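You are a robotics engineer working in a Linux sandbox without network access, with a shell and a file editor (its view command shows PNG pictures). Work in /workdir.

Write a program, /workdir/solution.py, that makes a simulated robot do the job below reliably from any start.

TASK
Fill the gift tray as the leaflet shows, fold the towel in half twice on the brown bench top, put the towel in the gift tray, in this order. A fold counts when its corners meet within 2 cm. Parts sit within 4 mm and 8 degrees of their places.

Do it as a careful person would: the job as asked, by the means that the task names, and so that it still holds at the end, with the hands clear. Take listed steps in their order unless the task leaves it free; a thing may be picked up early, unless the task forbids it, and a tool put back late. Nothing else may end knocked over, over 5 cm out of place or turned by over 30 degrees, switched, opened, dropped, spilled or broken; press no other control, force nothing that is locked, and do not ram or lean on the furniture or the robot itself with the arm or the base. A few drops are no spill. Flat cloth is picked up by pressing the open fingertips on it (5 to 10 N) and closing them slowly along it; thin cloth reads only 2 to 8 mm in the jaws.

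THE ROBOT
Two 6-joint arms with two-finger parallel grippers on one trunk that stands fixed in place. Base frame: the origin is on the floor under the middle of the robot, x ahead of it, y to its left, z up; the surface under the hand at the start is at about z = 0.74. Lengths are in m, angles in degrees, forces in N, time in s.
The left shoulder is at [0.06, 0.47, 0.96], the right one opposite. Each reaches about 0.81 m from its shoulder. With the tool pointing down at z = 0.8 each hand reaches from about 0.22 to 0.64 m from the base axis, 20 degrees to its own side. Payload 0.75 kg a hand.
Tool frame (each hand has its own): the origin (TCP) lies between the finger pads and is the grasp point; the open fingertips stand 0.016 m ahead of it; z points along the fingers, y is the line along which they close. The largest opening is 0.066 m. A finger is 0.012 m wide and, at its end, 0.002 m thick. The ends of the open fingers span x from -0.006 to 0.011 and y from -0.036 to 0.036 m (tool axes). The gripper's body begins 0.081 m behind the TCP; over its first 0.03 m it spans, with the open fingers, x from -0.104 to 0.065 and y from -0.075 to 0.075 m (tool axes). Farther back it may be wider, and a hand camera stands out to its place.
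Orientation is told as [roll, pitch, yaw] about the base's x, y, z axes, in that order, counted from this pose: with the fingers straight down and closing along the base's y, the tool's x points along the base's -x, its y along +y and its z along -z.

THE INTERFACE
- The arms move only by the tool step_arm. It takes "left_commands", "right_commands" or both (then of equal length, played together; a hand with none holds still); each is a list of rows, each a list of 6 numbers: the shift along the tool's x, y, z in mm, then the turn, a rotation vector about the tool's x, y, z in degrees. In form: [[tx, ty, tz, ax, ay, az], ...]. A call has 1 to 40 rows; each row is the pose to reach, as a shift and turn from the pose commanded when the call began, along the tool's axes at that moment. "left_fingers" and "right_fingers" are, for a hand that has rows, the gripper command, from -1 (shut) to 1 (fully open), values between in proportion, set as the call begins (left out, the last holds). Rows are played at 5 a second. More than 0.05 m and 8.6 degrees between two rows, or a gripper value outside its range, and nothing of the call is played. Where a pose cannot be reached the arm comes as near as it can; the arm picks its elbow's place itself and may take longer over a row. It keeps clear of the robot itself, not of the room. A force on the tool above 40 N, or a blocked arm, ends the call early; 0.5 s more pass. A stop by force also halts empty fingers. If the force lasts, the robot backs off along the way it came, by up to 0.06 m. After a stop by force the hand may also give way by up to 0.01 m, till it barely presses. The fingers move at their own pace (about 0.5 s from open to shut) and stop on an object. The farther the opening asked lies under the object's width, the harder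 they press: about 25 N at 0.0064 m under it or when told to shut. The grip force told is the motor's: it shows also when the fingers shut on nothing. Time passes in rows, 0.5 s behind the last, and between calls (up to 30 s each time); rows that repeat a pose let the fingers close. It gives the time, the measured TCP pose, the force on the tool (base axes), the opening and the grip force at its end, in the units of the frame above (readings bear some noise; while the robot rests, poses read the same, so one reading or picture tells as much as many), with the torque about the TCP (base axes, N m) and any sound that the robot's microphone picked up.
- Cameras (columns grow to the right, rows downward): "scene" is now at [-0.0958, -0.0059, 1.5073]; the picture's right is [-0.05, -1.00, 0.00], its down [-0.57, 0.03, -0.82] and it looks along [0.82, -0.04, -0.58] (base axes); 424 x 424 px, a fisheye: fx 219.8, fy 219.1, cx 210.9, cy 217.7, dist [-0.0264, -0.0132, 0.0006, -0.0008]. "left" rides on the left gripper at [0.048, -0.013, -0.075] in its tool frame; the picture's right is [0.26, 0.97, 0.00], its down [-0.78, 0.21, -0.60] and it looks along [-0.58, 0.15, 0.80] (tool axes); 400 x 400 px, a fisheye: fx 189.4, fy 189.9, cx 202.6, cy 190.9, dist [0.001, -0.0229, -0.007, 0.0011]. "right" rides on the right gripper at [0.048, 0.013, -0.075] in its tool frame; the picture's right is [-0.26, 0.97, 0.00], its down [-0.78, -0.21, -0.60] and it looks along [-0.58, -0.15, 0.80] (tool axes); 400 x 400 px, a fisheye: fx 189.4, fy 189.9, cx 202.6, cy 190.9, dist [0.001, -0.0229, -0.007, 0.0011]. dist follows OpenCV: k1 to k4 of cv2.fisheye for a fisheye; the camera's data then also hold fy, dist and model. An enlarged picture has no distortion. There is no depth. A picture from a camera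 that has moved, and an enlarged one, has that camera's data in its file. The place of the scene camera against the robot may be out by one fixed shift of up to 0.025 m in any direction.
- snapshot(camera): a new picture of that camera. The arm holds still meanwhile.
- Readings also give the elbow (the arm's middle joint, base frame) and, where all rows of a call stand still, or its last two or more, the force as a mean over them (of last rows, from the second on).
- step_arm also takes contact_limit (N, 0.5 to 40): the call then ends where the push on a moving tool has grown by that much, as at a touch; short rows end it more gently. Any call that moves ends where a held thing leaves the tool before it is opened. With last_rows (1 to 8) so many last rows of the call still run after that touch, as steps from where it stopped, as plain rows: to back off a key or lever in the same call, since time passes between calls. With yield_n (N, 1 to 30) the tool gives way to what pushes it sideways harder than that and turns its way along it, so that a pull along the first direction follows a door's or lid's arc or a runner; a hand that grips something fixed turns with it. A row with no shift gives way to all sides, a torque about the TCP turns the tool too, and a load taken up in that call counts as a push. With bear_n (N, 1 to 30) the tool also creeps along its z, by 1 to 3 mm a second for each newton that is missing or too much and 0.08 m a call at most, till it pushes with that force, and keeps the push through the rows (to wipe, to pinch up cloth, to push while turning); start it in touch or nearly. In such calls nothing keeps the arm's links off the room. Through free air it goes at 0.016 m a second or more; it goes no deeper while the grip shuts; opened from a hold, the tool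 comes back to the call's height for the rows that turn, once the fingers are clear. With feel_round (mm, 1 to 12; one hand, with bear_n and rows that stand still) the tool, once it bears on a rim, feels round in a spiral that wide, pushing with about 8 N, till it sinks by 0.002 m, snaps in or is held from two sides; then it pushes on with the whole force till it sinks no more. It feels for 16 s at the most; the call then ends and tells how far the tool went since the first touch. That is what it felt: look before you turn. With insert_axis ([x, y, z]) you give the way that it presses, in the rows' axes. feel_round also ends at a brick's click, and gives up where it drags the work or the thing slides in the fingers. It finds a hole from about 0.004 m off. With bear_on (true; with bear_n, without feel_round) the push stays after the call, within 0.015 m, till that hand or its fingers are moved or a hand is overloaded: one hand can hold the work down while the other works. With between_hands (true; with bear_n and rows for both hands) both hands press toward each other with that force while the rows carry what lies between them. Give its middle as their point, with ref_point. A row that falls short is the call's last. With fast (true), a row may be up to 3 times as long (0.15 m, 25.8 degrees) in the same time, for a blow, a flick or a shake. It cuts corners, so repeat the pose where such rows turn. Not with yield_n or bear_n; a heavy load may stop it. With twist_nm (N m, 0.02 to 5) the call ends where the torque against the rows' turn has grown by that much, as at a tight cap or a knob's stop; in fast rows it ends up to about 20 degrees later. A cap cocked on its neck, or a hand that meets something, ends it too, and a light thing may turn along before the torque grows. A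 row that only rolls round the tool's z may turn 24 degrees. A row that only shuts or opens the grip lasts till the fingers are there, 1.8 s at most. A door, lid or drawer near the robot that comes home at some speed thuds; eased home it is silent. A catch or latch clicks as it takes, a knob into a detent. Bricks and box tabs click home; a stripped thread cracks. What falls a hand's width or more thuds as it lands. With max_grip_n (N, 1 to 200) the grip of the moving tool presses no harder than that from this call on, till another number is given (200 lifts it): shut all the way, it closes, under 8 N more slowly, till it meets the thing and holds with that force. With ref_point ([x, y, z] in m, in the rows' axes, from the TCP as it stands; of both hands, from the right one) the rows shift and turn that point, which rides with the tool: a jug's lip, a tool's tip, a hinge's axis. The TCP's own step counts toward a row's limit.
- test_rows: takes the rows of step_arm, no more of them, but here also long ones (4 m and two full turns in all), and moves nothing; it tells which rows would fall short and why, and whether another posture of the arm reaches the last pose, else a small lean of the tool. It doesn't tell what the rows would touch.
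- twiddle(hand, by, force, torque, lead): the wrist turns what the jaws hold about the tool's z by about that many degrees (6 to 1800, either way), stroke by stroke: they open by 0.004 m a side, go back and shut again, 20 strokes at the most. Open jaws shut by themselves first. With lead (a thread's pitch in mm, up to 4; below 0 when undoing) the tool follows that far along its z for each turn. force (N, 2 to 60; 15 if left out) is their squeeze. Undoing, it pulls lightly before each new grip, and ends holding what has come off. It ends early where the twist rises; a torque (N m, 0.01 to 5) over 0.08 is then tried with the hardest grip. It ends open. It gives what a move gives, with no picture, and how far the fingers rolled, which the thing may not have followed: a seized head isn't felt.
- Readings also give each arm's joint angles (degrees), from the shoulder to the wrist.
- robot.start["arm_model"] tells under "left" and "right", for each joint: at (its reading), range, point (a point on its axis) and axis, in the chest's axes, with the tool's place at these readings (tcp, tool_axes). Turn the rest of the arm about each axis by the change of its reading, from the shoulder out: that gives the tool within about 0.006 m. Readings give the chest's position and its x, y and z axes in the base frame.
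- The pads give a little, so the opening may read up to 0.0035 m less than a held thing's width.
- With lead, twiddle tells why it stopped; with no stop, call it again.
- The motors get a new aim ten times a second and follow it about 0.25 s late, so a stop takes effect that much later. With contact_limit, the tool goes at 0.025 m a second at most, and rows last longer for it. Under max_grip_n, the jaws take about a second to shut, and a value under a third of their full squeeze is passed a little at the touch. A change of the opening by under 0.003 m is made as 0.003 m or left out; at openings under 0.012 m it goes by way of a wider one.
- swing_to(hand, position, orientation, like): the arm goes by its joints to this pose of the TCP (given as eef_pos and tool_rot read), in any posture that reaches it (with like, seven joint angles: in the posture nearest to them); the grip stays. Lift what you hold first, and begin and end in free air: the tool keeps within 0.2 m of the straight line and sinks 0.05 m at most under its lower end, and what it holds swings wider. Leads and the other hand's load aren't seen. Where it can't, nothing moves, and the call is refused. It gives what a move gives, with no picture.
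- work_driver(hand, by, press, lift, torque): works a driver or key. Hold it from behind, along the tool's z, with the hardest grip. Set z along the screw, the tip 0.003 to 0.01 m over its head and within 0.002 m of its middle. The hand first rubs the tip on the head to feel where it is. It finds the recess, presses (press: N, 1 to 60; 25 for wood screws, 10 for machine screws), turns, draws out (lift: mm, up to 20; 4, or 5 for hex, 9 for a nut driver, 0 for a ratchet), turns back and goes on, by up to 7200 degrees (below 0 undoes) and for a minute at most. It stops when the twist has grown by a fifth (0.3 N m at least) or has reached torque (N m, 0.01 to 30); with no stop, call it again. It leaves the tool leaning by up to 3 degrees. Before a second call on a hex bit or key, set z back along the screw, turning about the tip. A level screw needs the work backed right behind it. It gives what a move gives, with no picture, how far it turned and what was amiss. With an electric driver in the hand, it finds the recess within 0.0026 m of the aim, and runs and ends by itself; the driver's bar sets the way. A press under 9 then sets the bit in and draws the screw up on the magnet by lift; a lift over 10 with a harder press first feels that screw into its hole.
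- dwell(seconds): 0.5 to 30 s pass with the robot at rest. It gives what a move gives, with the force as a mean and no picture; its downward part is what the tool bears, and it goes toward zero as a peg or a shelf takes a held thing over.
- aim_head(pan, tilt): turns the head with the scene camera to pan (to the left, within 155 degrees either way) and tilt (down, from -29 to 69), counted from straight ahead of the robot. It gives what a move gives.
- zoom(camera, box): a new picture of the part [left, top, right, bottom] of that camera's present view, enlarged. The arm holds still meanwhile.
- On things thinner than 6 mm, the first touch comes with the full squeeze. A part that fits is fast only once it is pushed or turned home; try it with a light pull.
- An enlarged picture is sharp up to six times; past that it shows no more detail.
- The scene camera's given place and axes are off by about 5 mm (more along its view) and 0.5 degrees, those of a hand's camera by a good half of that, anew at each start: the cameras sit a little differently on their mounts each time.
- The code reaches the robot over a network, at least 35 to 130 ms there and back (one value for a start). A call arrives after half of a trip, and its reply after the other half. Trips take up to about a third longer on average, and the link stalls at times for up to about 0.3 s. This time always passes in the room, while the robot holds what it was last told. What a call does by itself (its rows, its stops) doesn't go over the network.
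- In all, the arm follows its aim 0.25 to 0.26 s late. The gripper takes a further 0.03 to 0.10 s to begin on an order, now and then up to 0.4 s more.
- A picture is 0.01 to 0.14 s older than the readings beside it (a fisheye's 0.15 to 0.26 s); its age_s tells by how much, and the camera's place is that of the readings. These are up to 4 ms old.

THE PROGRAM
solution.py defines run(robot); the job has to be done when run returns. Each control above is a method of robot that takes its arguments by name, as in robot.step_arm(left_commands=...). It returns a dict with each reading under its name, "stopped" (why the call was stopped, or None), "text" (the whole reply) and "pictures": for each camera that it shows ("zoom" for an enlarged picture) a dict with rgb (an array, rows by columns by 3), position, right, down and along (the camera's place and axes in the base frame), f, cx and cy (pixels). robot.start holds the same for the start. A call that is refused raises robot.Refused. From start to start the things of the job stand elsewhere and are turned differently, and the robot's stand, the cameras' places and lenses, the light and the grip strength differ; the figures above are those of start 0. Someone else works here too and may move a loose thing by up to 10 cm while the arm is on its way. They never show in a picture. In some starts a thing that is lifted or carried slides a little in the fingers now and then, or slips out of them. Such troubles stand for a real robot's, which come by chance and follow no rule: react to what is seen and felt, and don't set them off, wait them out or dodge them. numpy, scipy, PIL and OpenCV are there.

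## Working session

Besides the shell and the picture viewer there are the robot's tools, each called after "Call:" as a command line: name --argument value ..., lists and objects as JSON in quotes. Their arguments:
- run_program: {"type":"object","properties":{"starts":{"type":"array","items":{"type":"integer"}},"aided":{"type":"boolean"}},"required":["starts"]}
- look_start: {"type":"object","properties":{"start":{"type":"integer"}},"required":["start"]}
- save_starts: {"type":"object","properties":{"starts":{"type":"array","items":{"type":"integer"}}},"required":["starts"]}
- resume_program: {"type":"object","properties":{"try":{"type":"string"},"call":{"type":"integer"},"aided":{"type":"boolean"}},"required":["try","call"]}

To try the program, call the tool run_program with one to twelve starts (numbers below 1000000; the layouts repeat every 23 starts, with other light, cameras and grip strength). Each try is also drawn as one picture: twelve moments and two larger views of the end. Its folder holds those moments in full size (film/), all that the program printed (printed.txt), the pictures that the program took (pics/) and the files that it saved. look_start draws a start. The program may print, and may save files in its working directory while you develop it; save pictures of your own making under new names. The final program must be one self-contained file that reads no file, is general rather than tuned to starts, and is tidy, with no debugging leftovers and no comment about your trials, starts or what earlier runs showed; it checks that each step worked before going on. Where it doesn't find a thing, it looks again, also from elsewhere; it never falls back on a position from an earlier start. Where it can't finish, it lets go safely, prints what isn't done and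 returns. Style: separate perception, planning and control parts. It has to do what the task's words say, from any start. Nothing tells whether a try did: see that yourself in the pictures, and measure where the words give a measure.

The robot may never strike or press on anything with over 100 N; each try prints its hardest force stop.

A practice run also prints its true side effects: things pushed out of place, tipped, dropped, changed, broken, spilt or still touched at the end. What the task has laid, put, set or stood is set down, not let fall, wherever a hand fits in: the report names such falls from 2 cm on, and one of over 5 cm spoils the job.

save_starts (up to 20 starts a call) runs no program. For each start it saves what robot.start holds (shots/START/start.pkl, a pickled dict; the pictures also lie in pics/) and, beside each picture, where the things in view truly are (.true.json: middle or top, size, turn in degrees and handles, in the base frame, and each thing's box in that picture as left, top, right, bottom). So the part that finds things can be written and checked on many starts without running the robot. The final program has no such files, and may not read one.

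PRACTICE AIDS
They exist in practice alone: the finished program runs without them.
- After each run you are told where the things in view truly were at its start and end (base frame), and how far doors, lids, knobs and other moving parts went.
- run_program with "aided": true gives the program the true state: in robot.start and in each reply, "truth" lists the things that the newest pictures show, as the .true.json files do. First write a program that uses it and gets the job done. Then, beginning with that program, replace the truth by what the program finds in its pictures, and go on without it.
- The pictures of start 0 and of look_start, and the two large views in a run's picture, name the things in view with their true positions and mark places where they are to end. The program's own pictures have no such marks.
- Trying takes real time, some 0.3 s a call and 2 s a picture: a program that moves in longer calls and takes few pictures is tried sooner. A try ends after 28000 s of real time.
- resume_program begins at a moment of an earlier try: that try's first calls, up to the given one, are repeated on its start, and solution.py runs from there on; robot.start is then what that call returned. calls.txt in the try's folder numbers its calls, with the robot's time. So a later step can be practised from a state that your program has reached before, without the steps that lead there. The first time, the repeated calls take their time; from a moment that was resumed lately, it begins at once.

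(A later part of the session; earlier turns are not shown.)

```bash
cd /workdir && cat src/60_control.py src/65_looking.py src/70_filling.py
```

```text
# ======================================================================================
# Control: soft arms with friction
# ======================================================================================

class Setback(Exception):
    """A step did not work out."""


class Slip(Setback):
    """What a hand held has left it."""


class Defeat(Exception):
    """The job cannot be finished."""


def read_pose(readings, hand):
    turn = Rotation.from_euler("xyz", readings[f"{hand}_tool_rot"], degrees=True)
    return frame(readings[f"{hand}_eef_pos"], turn.as_matrix() @ TOOL_DOWN)


class Arms:
    """Moves the arms. Their commands run ahead by what gravity and friction will take back."""

    SLACK = np.radians([0.12, 0.72, 0.33, 0.14, 0.18, 0.12])
    MOST_BIAS = np.radians([0.4, 0.8, 0.7, 0.7, 0.7, 0.7])
    CALL_ROWS, LONGEST_STEP, WIDEST_TURN = 40, 0.047, np.radians(8.2)

    def __init__(self, robot, calibration):
        self.robot, self.calibration = robot, calibration
        self.readings = robot.start
        self.lead, self.bias = ({hand: np.zeros(6) for hand in HANDS} for _ in range(2))
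        self.command = {hand: self.joints(hand) - self.sag(hand, self.joints(hand)) for hand in HANDS}
        self.drag = 0.0

    def joints(self, hand):
        return CHAINS[hand].backward(read_pose(self.readings, hand))

    def tool(self, hand):
        return self.calibration.tool(hand, self.joints(hand))

    def opening(self, hand):
        return self.readings[f"{hand}_width"]

    def push(self, hand):
        """The upward force on the tool; the joints' friction shows in it too."""
        return self.readings[f"{hand}_force"][2]

    @staticmethod
    def sag(hand, joints):
        """How far the arm's own weight bends each joint."""
        chain = CHAINS[hand]
        elbow, wrist, tool = chain.links(joints)
        levers = (np.diff([chain.shoulder, elbow, wrist, apply(tool, [0.0, 0.0, -0.1])], axis=0)
                  @ heading(chain.sign * joints[0]))
        return np.radians([0.0, levers @ [2.4, 1.55, 0.8], levers @ [0.0, 1.75, 1.0], 0.0,
                           0.8 * levers[2], 0.0])

    def _learn(self, hand):
        """Splits how far the command leads an arm at rest into friction and a lasting bias."""
        joints = self.joints(hand)
        ahead = self.command[hand] + self.sag(hand, joints) - joints
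        self.lead[hand] = np.clip(ahead - self.bias[hand], -self.SLACK, self.SLACK)
        self.bias[hand] = np.clip(ahead - self.lead[hand], -self.MOST_BIAS, self.MOST_BIAS)

    def _aims(self, hand, path):
        aims, before = [], self.joints(hand)
        for joints in path:
            self.lead[hand] = np.clip(self.lead[hand] + 8 * (joints - before), -self.SLACK, self.SLACK)
            self.bias[hand] *= np.exp(-np.abs(joints - before).max() / 0.4)
            aims.append(joints - self.sag(hand, joints) + self.lead[hand] + self.bias[hand])
            before = joints
        return aims

    def swing(self, hand, pose):
        """Swings an arm to a pose in free air. From then on its command is known exactly."""
        joints = self.calibration.joints(hand, pose)
        aim = joints - self.sag(hand, joints)
        tool = CHAINS[hand].forward(aim)
        turn = Rotation.from_matrix(tool[:3, :3] @ TOOL_DOWN).as_euler("xyz", degrees=True)
        try:
            self.readings = self.robot.swing_to(hand=hand, position=tool[:3, 3].tolist(),
                                                orientation=turn.tolist(),
                                                like=list(self.readings[f"{hand}_joint angles"]))
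        except self.robot.Refused:
            return
        self.command[hand] = self.joints(hand) if self.readings["stopped"] else aim
        self._learn(hand)

    def _in_short_steps(self, aims):
        """The aims of each hand, with more put between where a step is too long."""
        ways = {hand: np.array([self.command[hand], *aims[hand]]) for hand in aims}
        steps = np.array([[difference(b, a) for a, b in itertools.pairwise(
            map(CHAINS[hand].forward, way))] for hand, way in ways.items()])
        counts = np.ceil(np.maximum(np.linalg.norm(steps[..., :3], axis=2) / self.LONGEST_STEP,
                                    np.linalg.norm(steps[..., 3:], axis=2) / self.WIDEST_TURN)
                         .max(0) + 1e-9).astype(int)
        return {hand: [a + (b - a) * share / count
                       for (a, b), count in zip(itertools.pairwise(way), counts)
                       for share in range(1, count + 1)] for hand, way in ways.items()}

    def _play(self, aims, openings, **options):
        aims = self._in_short_steps(aims)
        for hand, opening in openings.items():
            options[f"{hand}_fingers"] = float(np.clip(2 * opening / FULL_OPENING - 1, -1, 1))
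        for at in range(0, len(next(iter(aims.values()))), self.CALL_ROWS):
            for hand, way in aims.items():
                origin = inverse(CHAINS[hand].forward(self.command[hand]))
                rows = [origin @ CHAINS[hand].forward(aim) for aim in way[at:at + self.CALL_ROWS]]
                options[f"{hand}_commands"] = [
                    np.r_[1000 * row[:3, 3], np.degrees(rotation_vector(row[:3, :3]))].tolist()
                    for row in rows]
            try:
                self.readings = self.robot.step_arm(**options)
            except self.robot.Refused as refusal:
                raise Setback(f"a move was refused: {refusal}") from None
            trouble = self.readings["stopped"] or (
                "did not get there" if "out of reach" in self.readings["text"] else None)
            for hand, way in aims.items():
                self.command[hand] = (self.joints(hand) if trouble or "bear_n" in options
                                      else way[:at + self.CALL_ROWS][-1])
            if trouble:
                raise (Slip if "left the tool" in trouble else Setback)(f"the arm {trouble}")

    def follow(self, paths, openings=None, touching=False, **options):
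        """Takes each hand along its rows of joint angles, at the same time, and lets it settle."""
        swift = any(np.abs(path[-1] - [self.joints(hand), *path][-4:][0]).max() > 0.05
                    for hand, path in paths.items())
        length = max(map(len, paths.values())) + (3 if swift else 1)
        self._play({hand: self._aims(hand, [*path, *path[-1:] * (length - len(path))])
                    for hand, path in paths.items()}, openings or {}, **options)
        if not touching:
            for hand in paths:
                self._learn(hand)

    def trace(self, paths, openings=None, touching=False, **options):
        """Takes each hand along its rows of tool poses, at the same time."""
        self.follow({hand: [self.calibration.joints(hand, pose) for pose in path]
                     for hand, path in paths.items()}, openings, touching, **options)

    def line(self, hand, pose, step=ROW_STEP, touching=False):
        self.trace({hand: pose_line(self.tool(hand), pose, step)}, touching=touching)

    def miss(self, hand, pose):
        """How far the tool is from a pose, a turn counting by its effect 5 cm away."""
        return float(np.linalg.norm(difference(pose, self.tool(hand)) * np.repeat([1.0, 0.05], 3)))

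    def sink(self, hand, pose, heights, tolerance=0.0):
        """Lowers the tool toward a pose by slow steps, till it is within `tolerance` of above it.

        Steps that keep going down turn few joints back, so friction spoils them least.
        """
        self.drag = 0.0
        for height in heights:
            goal = shifted(pose, height * UP)
            self.line(hand, goal, max(0.002, 0.2 * self.miss(hand, goal)))
            self.drag = max(self.drag, self.push(hand))
            note("  sink", height, 1000 * difference(self.tool(hand), goal))
            if np.linalg.norm((goal - self.tool(hand))[:2, 3]) < tolerance:
                break

    def feel_down(self, hand, pose, heights):
        """Goes on from `sink` by short steps till something bears the tool; returns its height."""
        for height in heights:
            self.line(hand, shifted(pose, height * UP), 0.003, touching=True)
            reached = (self.tool(hand) - pose)[2, 3]
            note("  feel", height, 1000 * difference(self.tool(hand), pose), self.push(hand), self.drag)
            if self.push(hand) > self.drag + 4.5 or reached > height + 0.006:
                break
        return reached

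    def grip(self, openings, rows=3, **options):
        """Sets the openings of the hands while the arms stand still."""
        self._play({hand: [self.command[hand]] * rows for hand in openings}, openings, **options)


# ======================================================================================
# Control: using the cameras
# ======================================================================================

class Eyes:
    """Takes pictures and keeps the room up to date with what they show."""

    def __init__(self, robot, arms, room):
        self.robot, self.arms, self.room = robot, arms, room
        self.calibration = room.calibration
        self.lenses, self.balances = dict(robot.start["pictures"]), {}

    def _view(self, camera, picture):
        view = View(picture, self.calibration.camera(camera, reported_pose(picture)),
                    self.balances.get(camera))
        pieces = []
        for hand in HANDS:
            joints, opening = self.arms.joints(hand), self.arms.opening(hand)
            tool = self.calibration.tool(hand, joints)
            if camera == hand:
                pieces += [apply(tool, piece) for piece in finger_pieces(opening)]
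            else:
                pieces += arm_pieces(hand, CHAINS[hand].backward(tool), opening)
        return view.without(pieces, 0.008 if camera == "scene" else 0.025)

    def glance(self, camera):
        """The camera's whole view, with the robot masked out."""
        picture = self.lenses[camera] = self.robot.snapshot(camera=camera)["pictures"][camera]
        view = self._view(camera, picture)
        self.balances.setdefault(camera, view.balance)
        return view

    def close_up(self, camera, points):
        """An enlarged view that holds these points."""
        pose = (self.calibration.camera(camera, reported_pose(self.lenses[camera]))
                if camera == "scene" else self.arms.tool(camera) @ self.calibration.mount(camera))
        wide = View(self.lenses[camera], pose)
        at = wide.project(points)
        half = np.clip(np.ptp(at, axis=0).max() / 2 + 3, wide.size[0] / 12, wide.size[0] / 3.5)
        middle = np.clip((at.min(0) + at.max(0)) / 2, half, wide.size - half - 1)
        box = np.round(np.r_[middle - half, middle + half]).astype(int).tolist()
        return self._view(camera, self.robot.zoom(camera=camera, box=box)["pictures"]["zoom"])

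    def past_parts(self, view, target=None, beyond=None):
        """The view without the parts, or without those that may hide the point `beyond`."""
        limit = np.inf if beyond is None else np.linalg.norm((beyond - view.eye)[:2])
        return view.without([piece for part in PARTS if part is not target and part in self.room.poses
                             and np.linalg.norm((self.room.poses[part][:3, 3] - view.eye)[:2]) < limit
                             for piece in placed(part, self.room.poses[part])], 0.004)

    def around(self, thing, margin):
        """Points that bound a thing and a margin round it."""
        corners = apply(self.room.poses[thing], thing.bounds)
        return np.vstack([corners + margin * way for way in circle(4)])

    def bench_spots(self, spacing):
        """Spots on the bench, outside the tray and in front of the leaflet."""
        spots = np.array(list(itertools.product(np.arange(self.room.bench_edge, 0.86, spacing),
                                                np.arange(-0.68, 0.55, spacing), [BENCH_Z])))
        keep = np.any(np.abs(apply(inverse(self.room.poses[TRAY]), spots)[:, :2])
                      > TRAY.HALF + 0.005, axis=1)
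        if LEAFLET in self.room.poses:
            keep &= LEAFLET.distance(apply(inverse(self.room.poses[LEAFLET]), spots)) > 0.008
        return spots[keep]

    def free_spots(self):
        """Spots where the scene camera sees bare bench all round."""
        view, spots = self.glance("scene"), self.bench_spots(0.02)
        ring = np.vstack([radius * circle(12) for radius in (0.02, 0.04, 0.055)])
        bare = sample(view.colour("brown") * view.open, view.project(spots[:, None] + ring))
        return spots[(bare.min(1) > 0.15) & (spots[:, 1] > -0.5)
                     & (spots[:, 0] > self.room.bench_edge + 0.055)]

    def tray_guesses(self):
        """Where the tray may be: as it was, shifted, or shifted and turned."""
        known = self.room.poses.get(TRAY)
        if known is not None:
            yield known
            yield spot_tray(self.glance("scene"), yaw_of(known) + np.array([-0.3, 0.0, 0.3]))
        for offset in (0, 15, 30):
            yield spot_tray(self.glance("scene"), np.radians(np.arange(offset, 360, 45)))

    def find_tray(self):
        """Looks for the tray with the scene camera. Returns the close view and its free fit."""
        known = self.room.poses.get(TRAY)
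        for guess in self.tray_guesses():
            if guess is not None:
                self.room.put_tray(guess)
                view = self.past_parts(self.close_up("scene", self.around(TRAY, 0.02)))
                fit = sight_tray([view], guess, 0.015, 0.015)
                note("find tray", fit and (fit.matched, fit.expected, fit.values * 1000))
                if fit is not None:
                    self.room.put_tray(fit_pose([view], TRAY, standing_at(levelled(fit.pose)),
                                                [0.01, 0.01, 0.03]).pose)
                    return view, fit
        if known is not None:
            self.room.put_tray(known)
        raise Setback("the gift tray is not to be seen")

    def follow_tray(self, view):
        """The tray's pose as a view shows it near its known place, or None."""
        known = self.room.poses[TRAY]
        fit = fit_pose([self.past_parts(view)], TRAY, lambda v: nudged(known, v),
                       [0.006, 0.006, 0.002, 0.005, 0.005, 0.02], reaches=(8, 5, 3, 2.5, 2.5))
        note("tray", fit.matched, fit.expected, 1000 * fit.values)
        if fit.support < 0.5 or fit.matched < 40:
            return None
        self.room.put_tray(levelled(fit.pose))
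        return fit.pose

    def find_parts(self, view, parts, spots):
        """Looks for parts that stand at any of the spots. Returns those that it does not find."""
        for part in parts:
            self.room.poses.pop(part, None)
        missing, seen = list(parts), view
        while missing:
            fits = {part: fit for part in missing if (fit := spot_standing(seen, part, spots))}
            if not fits:
< truncated lines 297-309 >
...om.poses[part]
        view = self.past_parts(view, part, known[:3, 3])
        spread = np.array([0.005, 0.005, 0.003, 0.008, 0.008, 1e-6 if part.round else 0.08])

        def place(v):
            return nudged(known, v)

        fit = max((fit_pose([view], NearPart(part), place, spread, start, (8, 5, 4, 3, 2.5, 2.5))
                   for start in (None, search_pose(view, part, place, spread))),
                  key=lambda each: each.matched)
        note("follow", part.name, fit.matched, fit.expected, 1000 * fit.values)
        if fit.support < 0.5 or fit.matched < 25 or not shows_colour(view, part, fit.pose):
            return None
        self.room.poses[part] = levelled(fit.pose)
        return fit.pose

    def held_pose(self, view, hand, part, expected, measured):
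        """The pose of a held part in the tool's frame, or None.

        An `expected` pose that was `measured` stands unless the part has clearly slid.
        """
        tool, model = view.pose @ inverse(self.calibration.mount(hand)), NearPart(part)
        spread = np.array([0.002, 0.0015, 0.0015, 0.012, 0.012, 1e-6 if part.round else 0.04, 0.0])
        spread = spread * (0.2 if measured else 1.0) + [0, 0, 0, 0, 0, 0, 0.005]

        def place(v):
            return shifted(tool @ frame(v[:3], rotation(v[3:6])) @ expected, -v[6] * UP)

        fits = [fit_pose([view], model, place, spread, [0, 0, 0, 0, 0, 0, slide], (5, 4, 3, 2.5, 2.5))
                for slide in (0.0, 0.005, 0.01, 0.016)]
        best = max(fits, key=lambda fit: fit.support - 8 * abs(fit.values[6]))
        if measured and abs(best.values[6]) < 0.0015:
            best.pose = tool @ expected
        note("held", part.name, [(f.matched, f.expected) for f in fits], 1000 * best.values)
        return inverse(tool) @ best.pose if best.support > 0.35 and best.matched > 20 else None

    def is_seated(self, view, part):
        """Whether the view shows the part in its pocket; None if too little of it is in sight."""
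        seat = self.room.poses[TRAY] @ TRAY.seat(part)
        fit = fit_pose([self.past_parts(view, part, seat[:3, 3])], UpperPart(part),
                       lambda v: nudged(seat, v), [0.002, 0.002, 0.003, 0.03, 0.03, 0.03])
        note("seated", part.name, fit.matched, fit.expected, 1000 * fit.values)
        if fit.expected < 25:
            return None
        return fit.support > 0.45 and fit.values[2] < 0.007


# ======================================================================================
# The job: surveying the bench and filling the tray
# ======================================================================================

def persist(work, recover, patience):
    """Does the work; after each setback, up to `patience` times, it recovers and goes on."""
    for attempt in range(patience + 1):
        try:
            if attempt:
                recover()
            return work()
        except Setback as setback:
            print(f"Setback: {setback}.")
            reason = str(setback)
    raise Defeat(reason)


class Workplace:
    """The robot at its bench: finds its bearings and moves its arms about safely."""

    HEAD = {"pan": 0.0, "tilt": 50.0}

    def __init__(self, robot):
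        self.robot = robot
        self.calibration = Calibration({
            hand: inverse(read_pose(robot.start, hand)) @ reported_pose(robot.start["pictures"][hand])
            for hand in HANDS})
        self.room = Room(self.calibration)
        self.arms = Arms(robot, self.calibration)
        self.eyes = Eyes(robot, self.arms, self.room)

    def route(self, hand, pose, opening=None, load=None):
        """Rows to a tool pose. `load` is a part and its pose in the tool's frame."""
        shape = gripper_points(round(max(opening or 0.0, self.arms.opening(hand)), 3))
        if load:
            shape = np.vstack([shape, scattered(apply(load[1], load[0].cloud[::5]), 0.012)])
        rows = plan_travel(self.room, hand, self.arms.joints(hand),
                           self.calibration.joints(hand, pose), shape, load[:1] if load else ())
        if rows is None:
            raise Setback(f"there is no clear way for the {hand} hand")
        return rows

    def travel(self, hand, pose, opening=None, load=None):
        self.arms.follow({hand: self.route(hand, pose, opening, load)},
                         {} if opening is None else {hand: opening})

    def back_off(self, hand):
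        """Lifts a hand that is low down, as far as it can go straight up."""
        tool = self.arms.tool(hand)
        for lift in np.arange(BENCH_Z + 0.2 - tool[2, 3], 0.01, -0.02):
            if self.room.reach(hand, shifted(tool, lift * UP)) > 0.0:
                self.arms.line(hand, shifted(tool, lift * UP), 0.015)
                return

    def parking(self, hand, load):
        """Where a hand waits; with a load, it keeps its slant."""
        if load is None:
            return PARKED[hand]
        axes = self.arms.tool(hand)[:3, :3]
        poses = [frame(PARKED[hand][:3, 3] + [0.1, 0.0, -0.06], about_z(turn) @ axes)
                 for turn in np.radians(np.arange(0, 360, 15))]
        return max(poses, key=lambda pose: self.room.reach(hand, pose))

    def park(self, *hands):
        """Takes the hands out of the scene camera's way."""
        paths = {hand: self.route(hand, PARKED[hand]) for hand in hands
                 if self.arms.miss(hand, PARKED[hand]) > 0.03}
        if paths:
            self.arms.follow(paths)

    def survey(self):
        """Finds the tray, the leaflet and the parts, and calibrates the arms on the tray."""
        for hand in HANDS:
            self.arms.swing(hand, PARKED[hand])
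        self.park(*HANDS)
        self.robot.aim_head(**self.HEAD)
        for _ in range(3):
            view, fit = self.eyes.find_tray()
            self.calibration.restart(self.room.poses[TRAY])
            self.calibration.add("scene", view, fit)
            self.find_things(PARTS)
            counts = [self.show_tray_to(hand) for hand in ("right", "left")]
            self.eyes.find_tray()
            moved = difference(self.room.poses[TRAY], self.calibration.tray)
            note("survey", counts, moved * 1000)
            if counts[0] >= 3 and counts[1] >= 2 and np.linalg.norm(moved[[0, 1, 5]] * [1, 1, 0.2]) < 0.005:
                self.find_things(PARTS)
                return
        raise Setback("the cameras do not agree on where the gift tray is")

    def show_tray_to(self, hand):
        """Calibrates an arm by views of the tray. Returns how many of them were of use."""
        count = 0
        self.room.put_tray(self.calibration.tray)
        for pose in plan_tray_views(self.room, hand, self.calibration.tray):
            self.travel(hand, pose, FULL_OPENING)
            view = self.eyes.past_parts(self.eyes.glance(hand))
            fit = sight_tray([view], self.calibration.tray, 0.012, 0.03 if count else 0.06)
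            note("sight", hand, fit and (fit.matched, fit.expected, fit.values * 1000))
            if fit is not None:
                self.calibration.add(hand, view, fit)
                count += 1
        self.park(hand)
        return count

    def find_things(self, parts):
        """Finds the leaflet and these parts with the scene camera. Returns the parts not found."""
        view = self.eyes.glance("scene")
        self.room.bench_edge, leaflet = spot_bench_edge(view), spot_leaflet(view)
        if leaflet is not None:
            self.room.poses[LEAFLET] = leaflet
        spots = self.eyes.bench_spots(0.004)
        for x, y in ((0.48, -0.06), (0.42, 0.25), (0.40, -0.42), (0.65, 0.0)):
            if parts:
                middle = np.array([x, y, BENCH_Z])
                view = self.eyes.close_up("scene", middle + box_corners([-0.24, -0.23, 0], [0.24, 0.23, 0.08]))
                parts = self.eyes.find_parts(view, parts,
                                             spots[np.abs(spots - middle).max(1) < 0.28])
        return parts


class Filling:
    """Puts the parts in their pockets, in the leaflet's order."""

    DEPTH = TRAY.POCKET_TOP - TRAY.FLOOR

    def __init__(self, place):
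        self.place, self.room, self.arms, self.eyes = place, place.room, place.arms, place.eyes
        self.plan = self.held = None

    @property
    def waiting(self):
        return [part for part in PARTS if part not in self.room.seated]

    def run(self):
        persist(self.work, self.recover, 10)

    def work(self):
        while self.waiting:
            if self.held is None:
                self.choose()
                self.take()
            if self.plan.final:
                self.insert()
                self.room.seat(self.plan.part)
            else:
                self.stand()

    def recover(self):
        """Backs off after a setback and finds out where everything is now."""
        if self.plan:
            part, hand = self.plan.part, self.plan.hand
            if self.held is not None and not self.holds():
                self.held = None
            self.place.back_off(hand)
            self.place.travel(hand, self.place.parking(hand, self.load), load=self.load)
        self.eyes.find_tray()
        view = self.eyes.close_up("scene", self.eyes.around(TRAY, 0.06))
        loose = [part for part in self.waiting if self.held is None or part is not self.plan.part]
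        for part in self.place.find_things(loose):
            if not self.eyes.is_seated(view, part):
                raise Defeat(f"the {part.name} is not to be found")
            self.room.seat(part)
        if self.held is not None:
            self.plan = plan_delivery(self.room, self.plan, self.eyes.free_spots())
            if self.plan is None:
                raise Defeat("there is no place to put down what the hand holds")

    @property
    def load(self):
        return None if self.held is None else (self.plan.part, self.held)

    def holds(self):
        width = grip_width(self.plan.part, inverse(self.held))
        return abs(self.arms.opening(self.plan.hand) - width) < 0.009

    def choose(self):
        self.plan = plan_next(self.room, self.waiting, self.eyes.free_spots())
        if self.plan is None:
            raise Setback(f"the {self.waiting[0].name} is out of reach")
        note("PLAN", self.plan.part.name, self.plan.hand, self.plan.final, self.plan.cost, np.degrees(np.arccos(-self.plan.grip[2, 2])))
        self.place.park(*(hand for hand in HANDS if hand != self.plan.hand))

    def take(self):
        part, hand, grip = self.plan.part, self.plan.hand, self.plan.grip
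        known = self.room.poses[part]
        rise = hover_height(part, known, known @ grip)
        self.place.travel(hand, shifted(known @ grip, rise * UP), open_for(part, grip, TAKING[0]))
        pose = self.eyes.follow_part(self.eyes.glance(hand), part)
        if pose is None:
            raise Setback(f"the {part.name} is not where it was")
        check(part, pose)
        self.arms.sink(hand, pose @ grip, (rise - 0.015, 0.016, 0.006, 0.0))
        if self.arms.miss(hand, pose @ grip) > 0.005:
            self.arms.sink(hand, pose @ grip, (0.0,))
        if self.arms.miss(hand, pose @ grip) > 0.009:
            raise Setback(f"something is in the way to the {part.name}")
        self.arms.grip({hand: 0.0}, 5)
        tool = self.arms.tool(hand)
        self.held = gripped(part, inverse(pose) @ tool)
        note("width", self.arms.opening(hand), grip_width(part, inverse(self.held)))
        if not self.holds():
            self.held = None
            self.arms.grip({hand: open_for(part, grip, TAKING[0])})
            raise Setback(f"the jaws missed the {part.name}")
        del self.room.poses[part]
        self.arms.line(hand, shifted(tool, rise * UP), 0.015)
        self.measure_held(self.eyes.glance(hand), False)

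    def measure_held(self, view, measured=True):
        part, hand = self.plan.part, self.plan.hand
        held = self.eyes.held_pose(view, hand, part, self.held, measured) if self.holds() else None
        if held is None:
            raise Setback(f"the {part.name} is not in the hand as it was")
        self.held = held
        check(part, self.arms.tool(hand) @ held)

    def stand(self):
        part, hand, goal = self.plan.part, self.plan.hand, self.plan.goal
        self.place.travel(hand, shifted(goal, 0.045 * UP) @ inverse(self.held), load=self.load)
        self.measure_held(self.eyes.glance(hand))
        tool = goal @ inverse(self.held)
        self.arms.sink(hand, tool, (0.028, 0.016, 0.009))
        if self.arms.feel_down(hand, tool, (0.003, -0.002, -0.006, -0.010)) > 0.012:
            raise Setback(f"something is in the way of the {part.name}")
        self.release(goal, TAKING[0] / 2)
        if self.eyes.follow_part(self.eyes.glance(hand), part) is None:
            raise Setback(f"the {part.name} does not stand where it was put")
        check(part, self.room.poses[part])

    def release(self, pose, play):
        """Lets go of the part, which stands at `pose`, and lifts the hand."""
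        part, hand, tool = self.plan.part, self.plan.hand, self.arms.tool(self.plan.hand)
        check_seat(part)
        self.arms.grip({hand: min(FULL_OPENING, self.arms.opening(hand) + 2 * play + 0.002)}, 4)
        self.held, self.room.poses[part] = None, pose
        self.arms.line(hand, shifted(tool, hover_height(part, pose, tool) * UP), 0.012)

    def sight_pocket(self, pocket):
        """Looks at the held part and the tray. Returns the pose that the part is to have."""
        part, hand = self.plan.part, self.plan.hand
        view = self.eyes.glance(hand)
        self.measure_held(view)
        tray = self.eyes.follow_tray(view.without(placed(part, self.arms.tool(hand) @ self.held), 0.02))
        if tray is None:
            raise Setback("the gift tray is not where it was")
        return tray @ pocket

    def insert(self):
        part, hand, seat = self.plan.part, self.plan.hand, self.plan.goal
        pocket = inverse(self.room.poses[TRAY]) @ seat
        self.place.travel(hand, shifted(seat, 0.075 * UP) @ inverse(self.held), load=self.load)
        seat = self.sight_pocket(pocket)
        for _ in range(2):
            self.arms.sink(hand, seat @ inverse(self.held), self.DEPTH + np.array([0.03, 0.017]))
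            tool = self.sight_pocket(pocket) @ inverse(self.held)
            self.arms.sink(hand, tool, self.DEPTH + np.array([0.010, 0.007, 0.005]), 0.001)
            check_seat(part)
            if self.arms.feel_down(hand, tool, (0.019, 0.013, 0.004, -0.002, -0.006, -0.010)) < 0.011:
                break
        else:
            self.plan = dataclasses.replace(self.plan, final=False)
            raise Setback(f"the {part.name} meets the rim of its pocket")
        self.release(self.room.poses[TRAY] @ pocket, RELEASING[0])
        if self.eyes.is_seated(self.eyes.glance(hand), part) is False:
            raise Setback(f"the {part.name} does not sit in its pocket")
        check_seat(part)
```

```bash
cd /workdir && cat src/99_dev.py; cat build.sh; cat exp/z4.py; cat exp/zp.py; cat exp/zlib.py; cat src/00_head.py src/10_geometry.py
```

```text
# ---- development only ----
import pickle, traceback, time, zlib
np.set_printoptions(precision=1, suppress=True, linewidth=170)
DEV = {"log": [], "t": 0.0, "truth": {}}


def note(*a):
    print("[%d %.0fs]" % (len(DEV["log"]) - 1, DEV["t"]), *[round(float(x), 4) if isinstance(x, (float, np.floating)) else x for x in a], file=DEV.setdefault("file", None) or DEV.__setitem__("file", open("notes.txt", "w")) or DEV["file"], flush=True)


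def print(*a, _print=print, **k):
    _print(*a, **k)
    if "file" not in k:
        note(*a)


def true_of(thing):
    t = DEV["truth"].get(getattr(thing, "name", "gift tray"))
    if t is None:
        return None
    return frame(np.array(t["centre"]) - thing.middle, about_z(np.radians(t["yaw"]))), t.get("tilt")


def check(thing, pose):
    t = true_of(thing)
    if t:
        note("   truth-est", getattr(thing, "name", "tray"), (apply(t[0], thing.middle) - apply(pose, thing.middle)) * 1000,
             "" if getattr(thing, "round", False) else round(np.degrees(wrap(yaw_of(t[0]) - yaw_of(pose), np.pi)), 1), "tilt", t[1])


def check_seat(part):
    t, tr = true_of(part), true_of(TRAY)
    if t and tr:
        d = inverse(tr[0] @ TRAY.seat(part)) @ t[0]
        note("   true in seat", part.name, d[:3, 3] * 1000, "" if part.round else round(np.degrees(wrap(yaw_of(d), np.pi)), 1), "tilt", t[1])


def check_towel():
    t = DEV["truth"].get("towel")
    if t:
        note("   towel", (np.array(t["own_corners"]) * 1000 - [0, 0, 740]).round().astype(int).tolist())


def check_folds():
    t = DEV["truth"].get("towel")
    if t:
        c = np.array(t["own_corners"])[:, :2] * 1000
        note("   GAPS 14 23 | 12 34 13 24", [round(np.linalg.norm(c[a] - c[b])) for a, b in ((0, 3), (1, 2), (0, 1), (2, 3), (0, 2), (1, 3))], "open", t.get("lies_open"), "top", t.get("top_z"))


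def stat(f, tag, yaw):
    f.eyes.close_up("scene", f.eyes.around(TRAY, 0.05) if tag in ("land3", "end") else box_corners((0.24, -0.2, 0.74), (0.62, 0.25, 0.8)))
    t = DEV["truth"].get("towel")
    if t:
        c = np.array(t["own_corners"]) - [0, 0, BENCH_Z]
        if "order" not in DEV and tag in ("land1", "square", "packet"):
            local = c @ about_z(yaw)
            if tag == "packet":
                DEV["order"] = list(np.argsort(c[:, 2])[[3, 0, 1, 2]])
            else:
                left, right = np.argsort(-local[:, 1]).reshape(2, 2)
                left, right = left[np.argsort(c[left, 2])], right[np.argsort(c[right, 2])]
                DEV["order"] = [left[0], right[0], right[1], left[1]]
        c = c[DEV.get("order", [0, 1, 2, 3])]
        mm = lambda v: (np.asarray(v) @ about_z(yaw) * 1000).round().astype(int).tolist()
        o = c[1] * [1, 1, 0]
        note("STAT", tag, round(np.degrees(yaw)), "c2", (c[1] * 1000).round().astype(int).tolist(), "c1", mm(c[0] - o), "c3", mm(c[2] - o), "c4", mm(c[3] - o), "tips", [mm(f.hands.tips(h) - o - BENCH_Z * UP) for h in HANDS if f.hands.tips(h)[2] < 0.95], [f.arms.opening(h) for h in HANDS],
             "gaps", [round(1000 * np.linalg.norm((c[a] - c[b])[:2])) for a, b in ((0, 3), (1, 2), (0, 1), (2, 3), (0, 2), (1, 3))])


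def check_all(place):
    for k, v in place.calibration.errors.items():
        note("calib", k, np.r_[np.degrees(v[:6]), v[6:12] * 1000, np.degrees(v[12:])] if len(v) > 6 else v * 1000)
    for thing, pose in place.room.poses.items():
        if thing is not LEAFLET:
            check(thing, pose)


class Logged:
    def __init__(self, robot):
        self.robot, self.start, self.Refused = robot, robot.start, robot.Refused
        self.keep("start", {}, robot.start)

    def keep(self, name, kw, r):
        DEV["t"] = r.get("time_s", DEV["t"])
        for t in r.get("truth") or []:
            if "centre" in t:
                DEV["truth"][t["name"]] = t
        r = dict(r)
        r["pictures"] = {c: {**p, "rgb": cv2.imencode(".png", np.asarray(p["rgb"]))[1]} for c, p in r.get("pictures", {}).items()}
        if DEV.get("place"):
            r["errors"] = {k: v.copy() for k, v in DEV["place"].calibration.errors.items()}
            r["command"] = {k: v.copy() for k, v in DEV["place"].arms.command.items()}
            r["extra"] = copy.deepcopy(DEV.get("extra"))
            r["room"] = {getattr(k, "name", "tray"): v.copy() for k, v in DEV["place"].room.poses.items()}
        DEV["log"].append((name, kw, r))

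    def __getattr__(self, name):
        def call(**kw):
            r = getattr(self.robot, name)(**kw)
            self.keep(name, copy.deepcopy(kw), r)
            return r
        return call


_init = Workplace.__init__


def _logged_init(self, robot):
    _init(self, robot)
    DEV["place"] = self


Workplace.__init__ = _logged_init
_run = run


def resumed(robot):
    state = RESUME[min(RESUME, key=lambda k: abs(k[0] - robot.start["time_s"]) + 1000 * np.abs(np.subtract(k[1], robot.start["left_eef_pos"])).sum())]
    DEV["log"][0][2]["base"] = state
    robot.start = {**robot.start, "pictures": {c: robot.snapshot(camera=c)["pictures"][c] for c in ("scene", *HANDS)}}
    place = Workplace(robot)
    place.calibration.mounts, place.calibration.errors = state["mounts"], state["errors"]
    named = {"tray": TRAY, **{p.name: p for p in (*PARTS, LEAFLET)}}
    place.room.poses = {named[k]: v for k, v in state["room"].items() if k in named}
    place.eyes.balances = dict(state["balances"])
    place.room.seated = [p for p in PARTS if p in place.room.poses and np.linalg.norm(difference(place.room.poses[p], place.room.poses[TRAY] @ TRAY.seat(p))[:3]) < 0.015]
    if state.get("command"):
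        place.arms.command = dict(state["command"])
        for hand in HANDS:
            place.arms._learn(hand)
    DEV["extra"] = state.get("extra") or {}
    place.room.bench_edge = spot_bench_edge(place.eyes.glance("scene"))
    return place


def run(robot):
    t0 = time.time()
    try:
        if robot.start["time_s"] > 1:
            experiment(resumed(Logged(robot)))
        else:
            _run(Logged(robot))
    except Exception:
        print(" | ".join(l.strip()[20:] if "File" in l else l for l in traceback.format_exc().splitlines() if "File" in l or not l.startswith(" "))[-300:])
    finally:
        note("real", time.time() - t0, "cpu", time.process_time())
        pickle.dump(DEV["log"], open("log.pkl", "wb"))
cd /workdir && cat src/*.py "$@" > solution.py && python3 -c "import solution" && wc -l solution.py

def st(f, tag, yaw):
    f.eyes.close_up("scene", box_corners((0.28, -0.12, 0.74), (0.66, 0.3, 0.85)))
    c = C()[DEV["order"]]
    o = c[1] * [1, 1, 0]
    r = lambda v: mm(v @ about_z(yaw))
    note(tag, round(np.degrees(wrap(yaw))), "c2@", mm(c[1]), "c3", r(c[2] - o), "c4", r(c[3] - o), "c1", r(c[0] - o), "tips", [r(f.hands.tips(h) - o - BENCH_Z * UP) for h in HANDS if f.hands.tips(h)[2] < 0.95], [f.arms.opening(h) for h in HANDS],
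         "gaps", [round(1000 * np.linalg.norm((c[a] - c[b])[:2])) for a, b in ((0, 3), (1, 2), (0, 1), (2, 3), (0, 2), (1, 3))])


def square_pose(q):
    return frame(q.mean(0), about_z(bearing(q[2:].mean(0) - q[:2].mean(0))))


def ordered(q, yaw):
    return min((np.roll(q, k, axis=0) for k in range(4)), key=lambda r: abs(wrap(yaw_of(square_pose(r)) - yaw)))


def twist(f, start, goal):
    change = difference(goal, start)
    def key(s, z=0.008):
        pose = nudged(start, s * change)
        r = 0.075 + 0.002 * s
        return {hand: Hold(apply(pose, [SIDE[hand] * r, SIDE[hand] * r, z]), yaw_of(pose) + {"left": -rad(45), "right": rad(0)}[hand]) for hand in HANDS}
    for hand, hold in key(0).items():
        f.hands.hover(hand, hold, 0.012, 0.05)
        f.arms.sink(hand, f.hands.pose(hand, hold), (0.025, 0.01, 0.0))
    f.hands.sweep([key(s) for s in (0.25, 0.5, 0.75, 1.0)], 0.008)
    f.hands.sweep([key(1.0, z) for z in (0.03, 0.07)], 0.012)


def holds2(corner, aside, height, turn, slant):
    yaw, turn = yaw_of(corner), np.radians(turn)
    return {"right": Hold(apply(corner, [U2[0], aside, height]), yaw - turn, np.radians(slant)),
            "left": Hold(apply(corner, [U2[1], aside + 0.0, height]), yaw + turn, -np.radians(slant) * 0)}


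def experiment(place):
    f = Folding(place)
    H = f.hands
    q = f.outline(height=0.008).quadrangle()
    c = C()
    def pair(p):
        i = np.argsort(np.linalg.norm(c[:, :2] - p[:2], axis=1))[:2]
        return i[np.argsort(c[i, 2])]
    ia, ib = pair(q[0]), pair(q[1])
    DEV["order"] = [ia[0], ib[0], ib[1], ia[1]]
    st(f, "start", yaw_of(square_pose(q)))
    yaw = rad(YAW)
    A = np.array([max(0.30, f.room.bench_edge + 0.025), AY, BENCH_Z])
    twist(f, square_pose(q), frame(A + about_z(yaw) @ [0.123, -0.126, 0], about_z(yaw)))
    place.park(*HANDS)
    q = ordered(f.outline(height=0.008).quadrangle(), yaw)
    yaw = yaw_of(square_pose(q))
    note("wiped", mm(q[:, :2]), np.degrees(yaw))
    st(f, "square", yaw)
    f.nip_square("right", q[0], yaw + NEAR_NIP, PINCH)
    f.nip_square("left", q[3], yaw + FAR_NIP, PINCH2)
    st(f, "nipped", yaw)
    corner = frame(q[1] + 0.012 * heading(yaw + 2.0), about_z(yaw))
    H.carry([holds2(corner, *key) for key in RAISE2], 0.012)
    st(f, "raised", yaw)
    for camera in ("scene", "right"):
        seen = f.stack_near(camera, corner[:3, 3], yaw + np.pi / 4, 0.007)
        corner[:3, 3] = corner[:3, 3] if seen is None else seen
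    H.carry([holds2(corner, *key) for key in LOWER2], 0.012)
    st(f, "land", yaw)
    H.let_go(holds2(corner, *LOWER2[-1]), {"right": yaw - np.radians(130), "left": yaw - np.radians(50)}, (0.018, 0.032))
    place.park(*HANDS)
    st(f, "END", yaw)
    q = ordered(f.outline(height=0.012).quadrangle(), yaw)
    note("packet", mm(apply(inverse(corner), q)[:, :2]))
    after(f, q, yaw)


def after(f, q, yaw):
    H = f.hands
    corner = frame(q[1], about_z(yaw))
    def key(v, z):
        return Hold(apply(corner, [0.035, v, z]), yaw + np.pi / 2, 0.0, True)
    H.hover("right", key(-0.02, 0.002), 0.04, 0.06)
    f.arms.sink("right", H.pose("right", key(-0.02, 0.002)), (0.03, 0.01, 0.0))
    for v in TAMP:
        H.sweep([{"right": key(v, 0.002)}], 0.005)
        st(f, "tamp", yaw)
    H.sweep([{"right": key(-0.02, 0.003)}, {"right": key(-0.02, 0.06)}], 0.008)
    f.place.park("right")
    st(f, "TAMPED", yaw)

PINCH = Pinch(depth=0.046, opening=0.062, thickness=0.006, rise=0.007, scooping=(0.043, 0.028, 0.016), pinned=0.005)
PINCH2 = CREASE
YAW, AY = 58, 0.06
U2 = (0.032, 0.229)
RAISE2 = ((0.185, 0.05, -35, 0), (0.16, 0.08, -18, 10), (0.125, 0.095, 0, 25))
LOWER2 = ((0.09, 0.082, 15, 35), (0.06, 0.055, 30, 35), (0.04, 0.026, 40, 30))
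TAMP = (0.008, 0.02, 0.032)

rad = np.radians
def mm(v):
    return (np.asarray(v) * 1000).round().astype(int).tolist()
def C():
    c = np.array(DEV["truth"]["towel"]["own_corners"]) - [0, 0, BENCH_Z]
    return c
def state(f, tag, yaw=None, box=((0.24, -0.15, 0.74), (0.6, 0.25, 0.8))):
    f.eyes.close_up("scene", box_corners(*box))
    c = C()
    if yaw is None:
        yaw = bearing(c[1] - c[0]) + np.pi / 2
    o = c[1] * [1, 1, 0]
    r = lambda v: mm(v @ about_z(yaw))
    note(tag, round(np.degrees(wrap(yaw))), "c2", mm(c[1]), "c1", r(c[0] - o), "c3", r(c[2] - o), "c4", r(c[3] - o), "tips", [r(f.hands.tips(h) - o - BENCH_Z * UP) for h in HANDS if f.hands.tips(h)[2] < 0.95], [f.arms.opening(h) for h in HANDS],
         "gaps", [round(1000 * np.linalg.norm((c[a] - c[b])[:2])) for a, b in ((0, 3), (1, 2), (0, 1), (2, 3), (0, 2), (1, 3))])
"""Fills the gift tray, folds the towel in half twice on the bench and lays it in the tray."""

import contextlib
import copy
import dataclasses
import functools
import itertools
from dataclasses import dataclass

import cv2
import numpy as np
from scipy.ndimage import gaussian_filter1d, maximum_filter1d
from scipy.optimize import least_squares
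from scipy.spatial.transform import Rotation


# ======================================================================================
# Geometry
# ======================================================================================

BENCH_Z = 0.74
UP = np.array([0.0, 0.0, 1.0])
TOOL_DOWN = np.diag([-1.0, 1.0, -1.0])


def unit(vectors):
    vectors = np.asarray(vectors, float)
    return vectors / np.maximum(np.linalg.norm(vectors, axis=-1, keepdims=True), 1e-12)


def ramp(value, low, high):
    """0 at `low`, 1 at `high`, linear between; `high` may be the smaller."""
    return np.clip((value - low) / (high - low), 0.0, 1.0)


def wrap(angle, period=2 * np.pi):
    return (angle + period / 2) % period - period / 2


def bearing(vector):
    return float(np.arctan2(vector[1], vector[0]))


def heading(angle):
    return np.array([np.cos(angle), np.sin(angle), 0.0])


def rotation(vector):
    return cv2.Rodrigues(np.asarray(vector, float))[0]


def rotation_vector(matrix):
    return Rotation.from_matrix(matrix).as_rotvec()


def about_x(angle):
    c, s = np.cos(angle), np.sin(angle)
    return np.array([[1.0, 0.0, 0.0], [0.0, c, -s], [0.0, s, c]])


def about_y(angle):
    c, s = np.cos(angle), np.sin(angle)
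    return np.array([[c, 0.0, s], [0.0, 1.0, 0.0], [-s, 0.0, c]])


def about_z(angle):
    c, s = np.cos(angle), np.sin(angle)
    return np.array([[c, -s, 0.0], [s, c, 0.0], [0.0, 0.0, 1.0]])


def frame(position=(0.0, 0.0, 0.0), axes=None):
    pose = np.eye(4)
    pose[:3, 3] = position
    if axes is not None:
        pose[:3, :3] = axes
    return pose


def inverse(pose):
    return frame(-pose[:3, :3].T @ pose[:3, 3], pose[:3, :3].T)


def apply(pose, points):
    return np.asarray(points) @ pose[:3, :3].T + pose[:3, 3]


def shifted(pose, shift):
    return frame(pose[:3, 3] + shift, pose[:3, :3])


def nudged(pose, change):
    """The pose shifted by change[:3] and turned about its origin by change[3:]."""
    return frame(pose[:3, 3] + change[:3], rotation(change[3:]) @ pose[:3, :3])


def difference(goal, pose):
    """The change that nudges `pose` into `goal`."""
    return np.r_[goal[:3, 3] - pose[:3, 3], rotation_vector(goal[:3, :3] @ pose[:3, :3].T)]


def yaw_of(pose):
    return bearing(pose[:3, 0])


def levelled(pose):
    """The pose set upright on the bench."""
    return frame([pose[0, 3], pose[1, 3], BENCH_Z], about_z(yaw_of(pose)))


def tool_axes(yaw, tilt=0.0, spin=0.0):
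    """Fingers down, spun about themselves, then leaning by `tilt` toward the bearing `yaw`."""
    return about_z(yaw) @ about_y(-tilt) @ about_z(spin) @ TOOL_DOWN


def box_corners(low, high):
    return np.array(list(itertools.product(*zip(low, high))), float)


def between(start, end, count):
    """`count` points spread evenly between two points, without the ends."""
    start, end = np.asarray(start, float), np.asarray(end, float)
    return start + ((np.arange(count) + 0.5) / count)[:, None] * (end - start)


def circle(count):
    angles = np.linspace(0.0, 2 * np.pi, count, endpoint=False)
    return np.c_[np.cos(angles), np.sin(angles), np.zeros(count)]


def slab_distance(excess):
    """Signed distance from a solid, given how far a point exceeds each of its bounds."""
    return np.linalg.norm(np.maximum(excess, 0.0), axis=-1) + np.minimum(excess.max(-1), 0.0)


def cross2(a, b):
    return a[..., 0] * b[..., 1] - a[..., 1] * b[..., 0]


def inside_convex(polygon, points):
    turns = cross2(np.roll(polygon, -1, axis=0) - polygon, points[:, None] - polygon)
    return np.all(turns >= 0, axis=1) | np.all(turns <= 0, axis=1)
```

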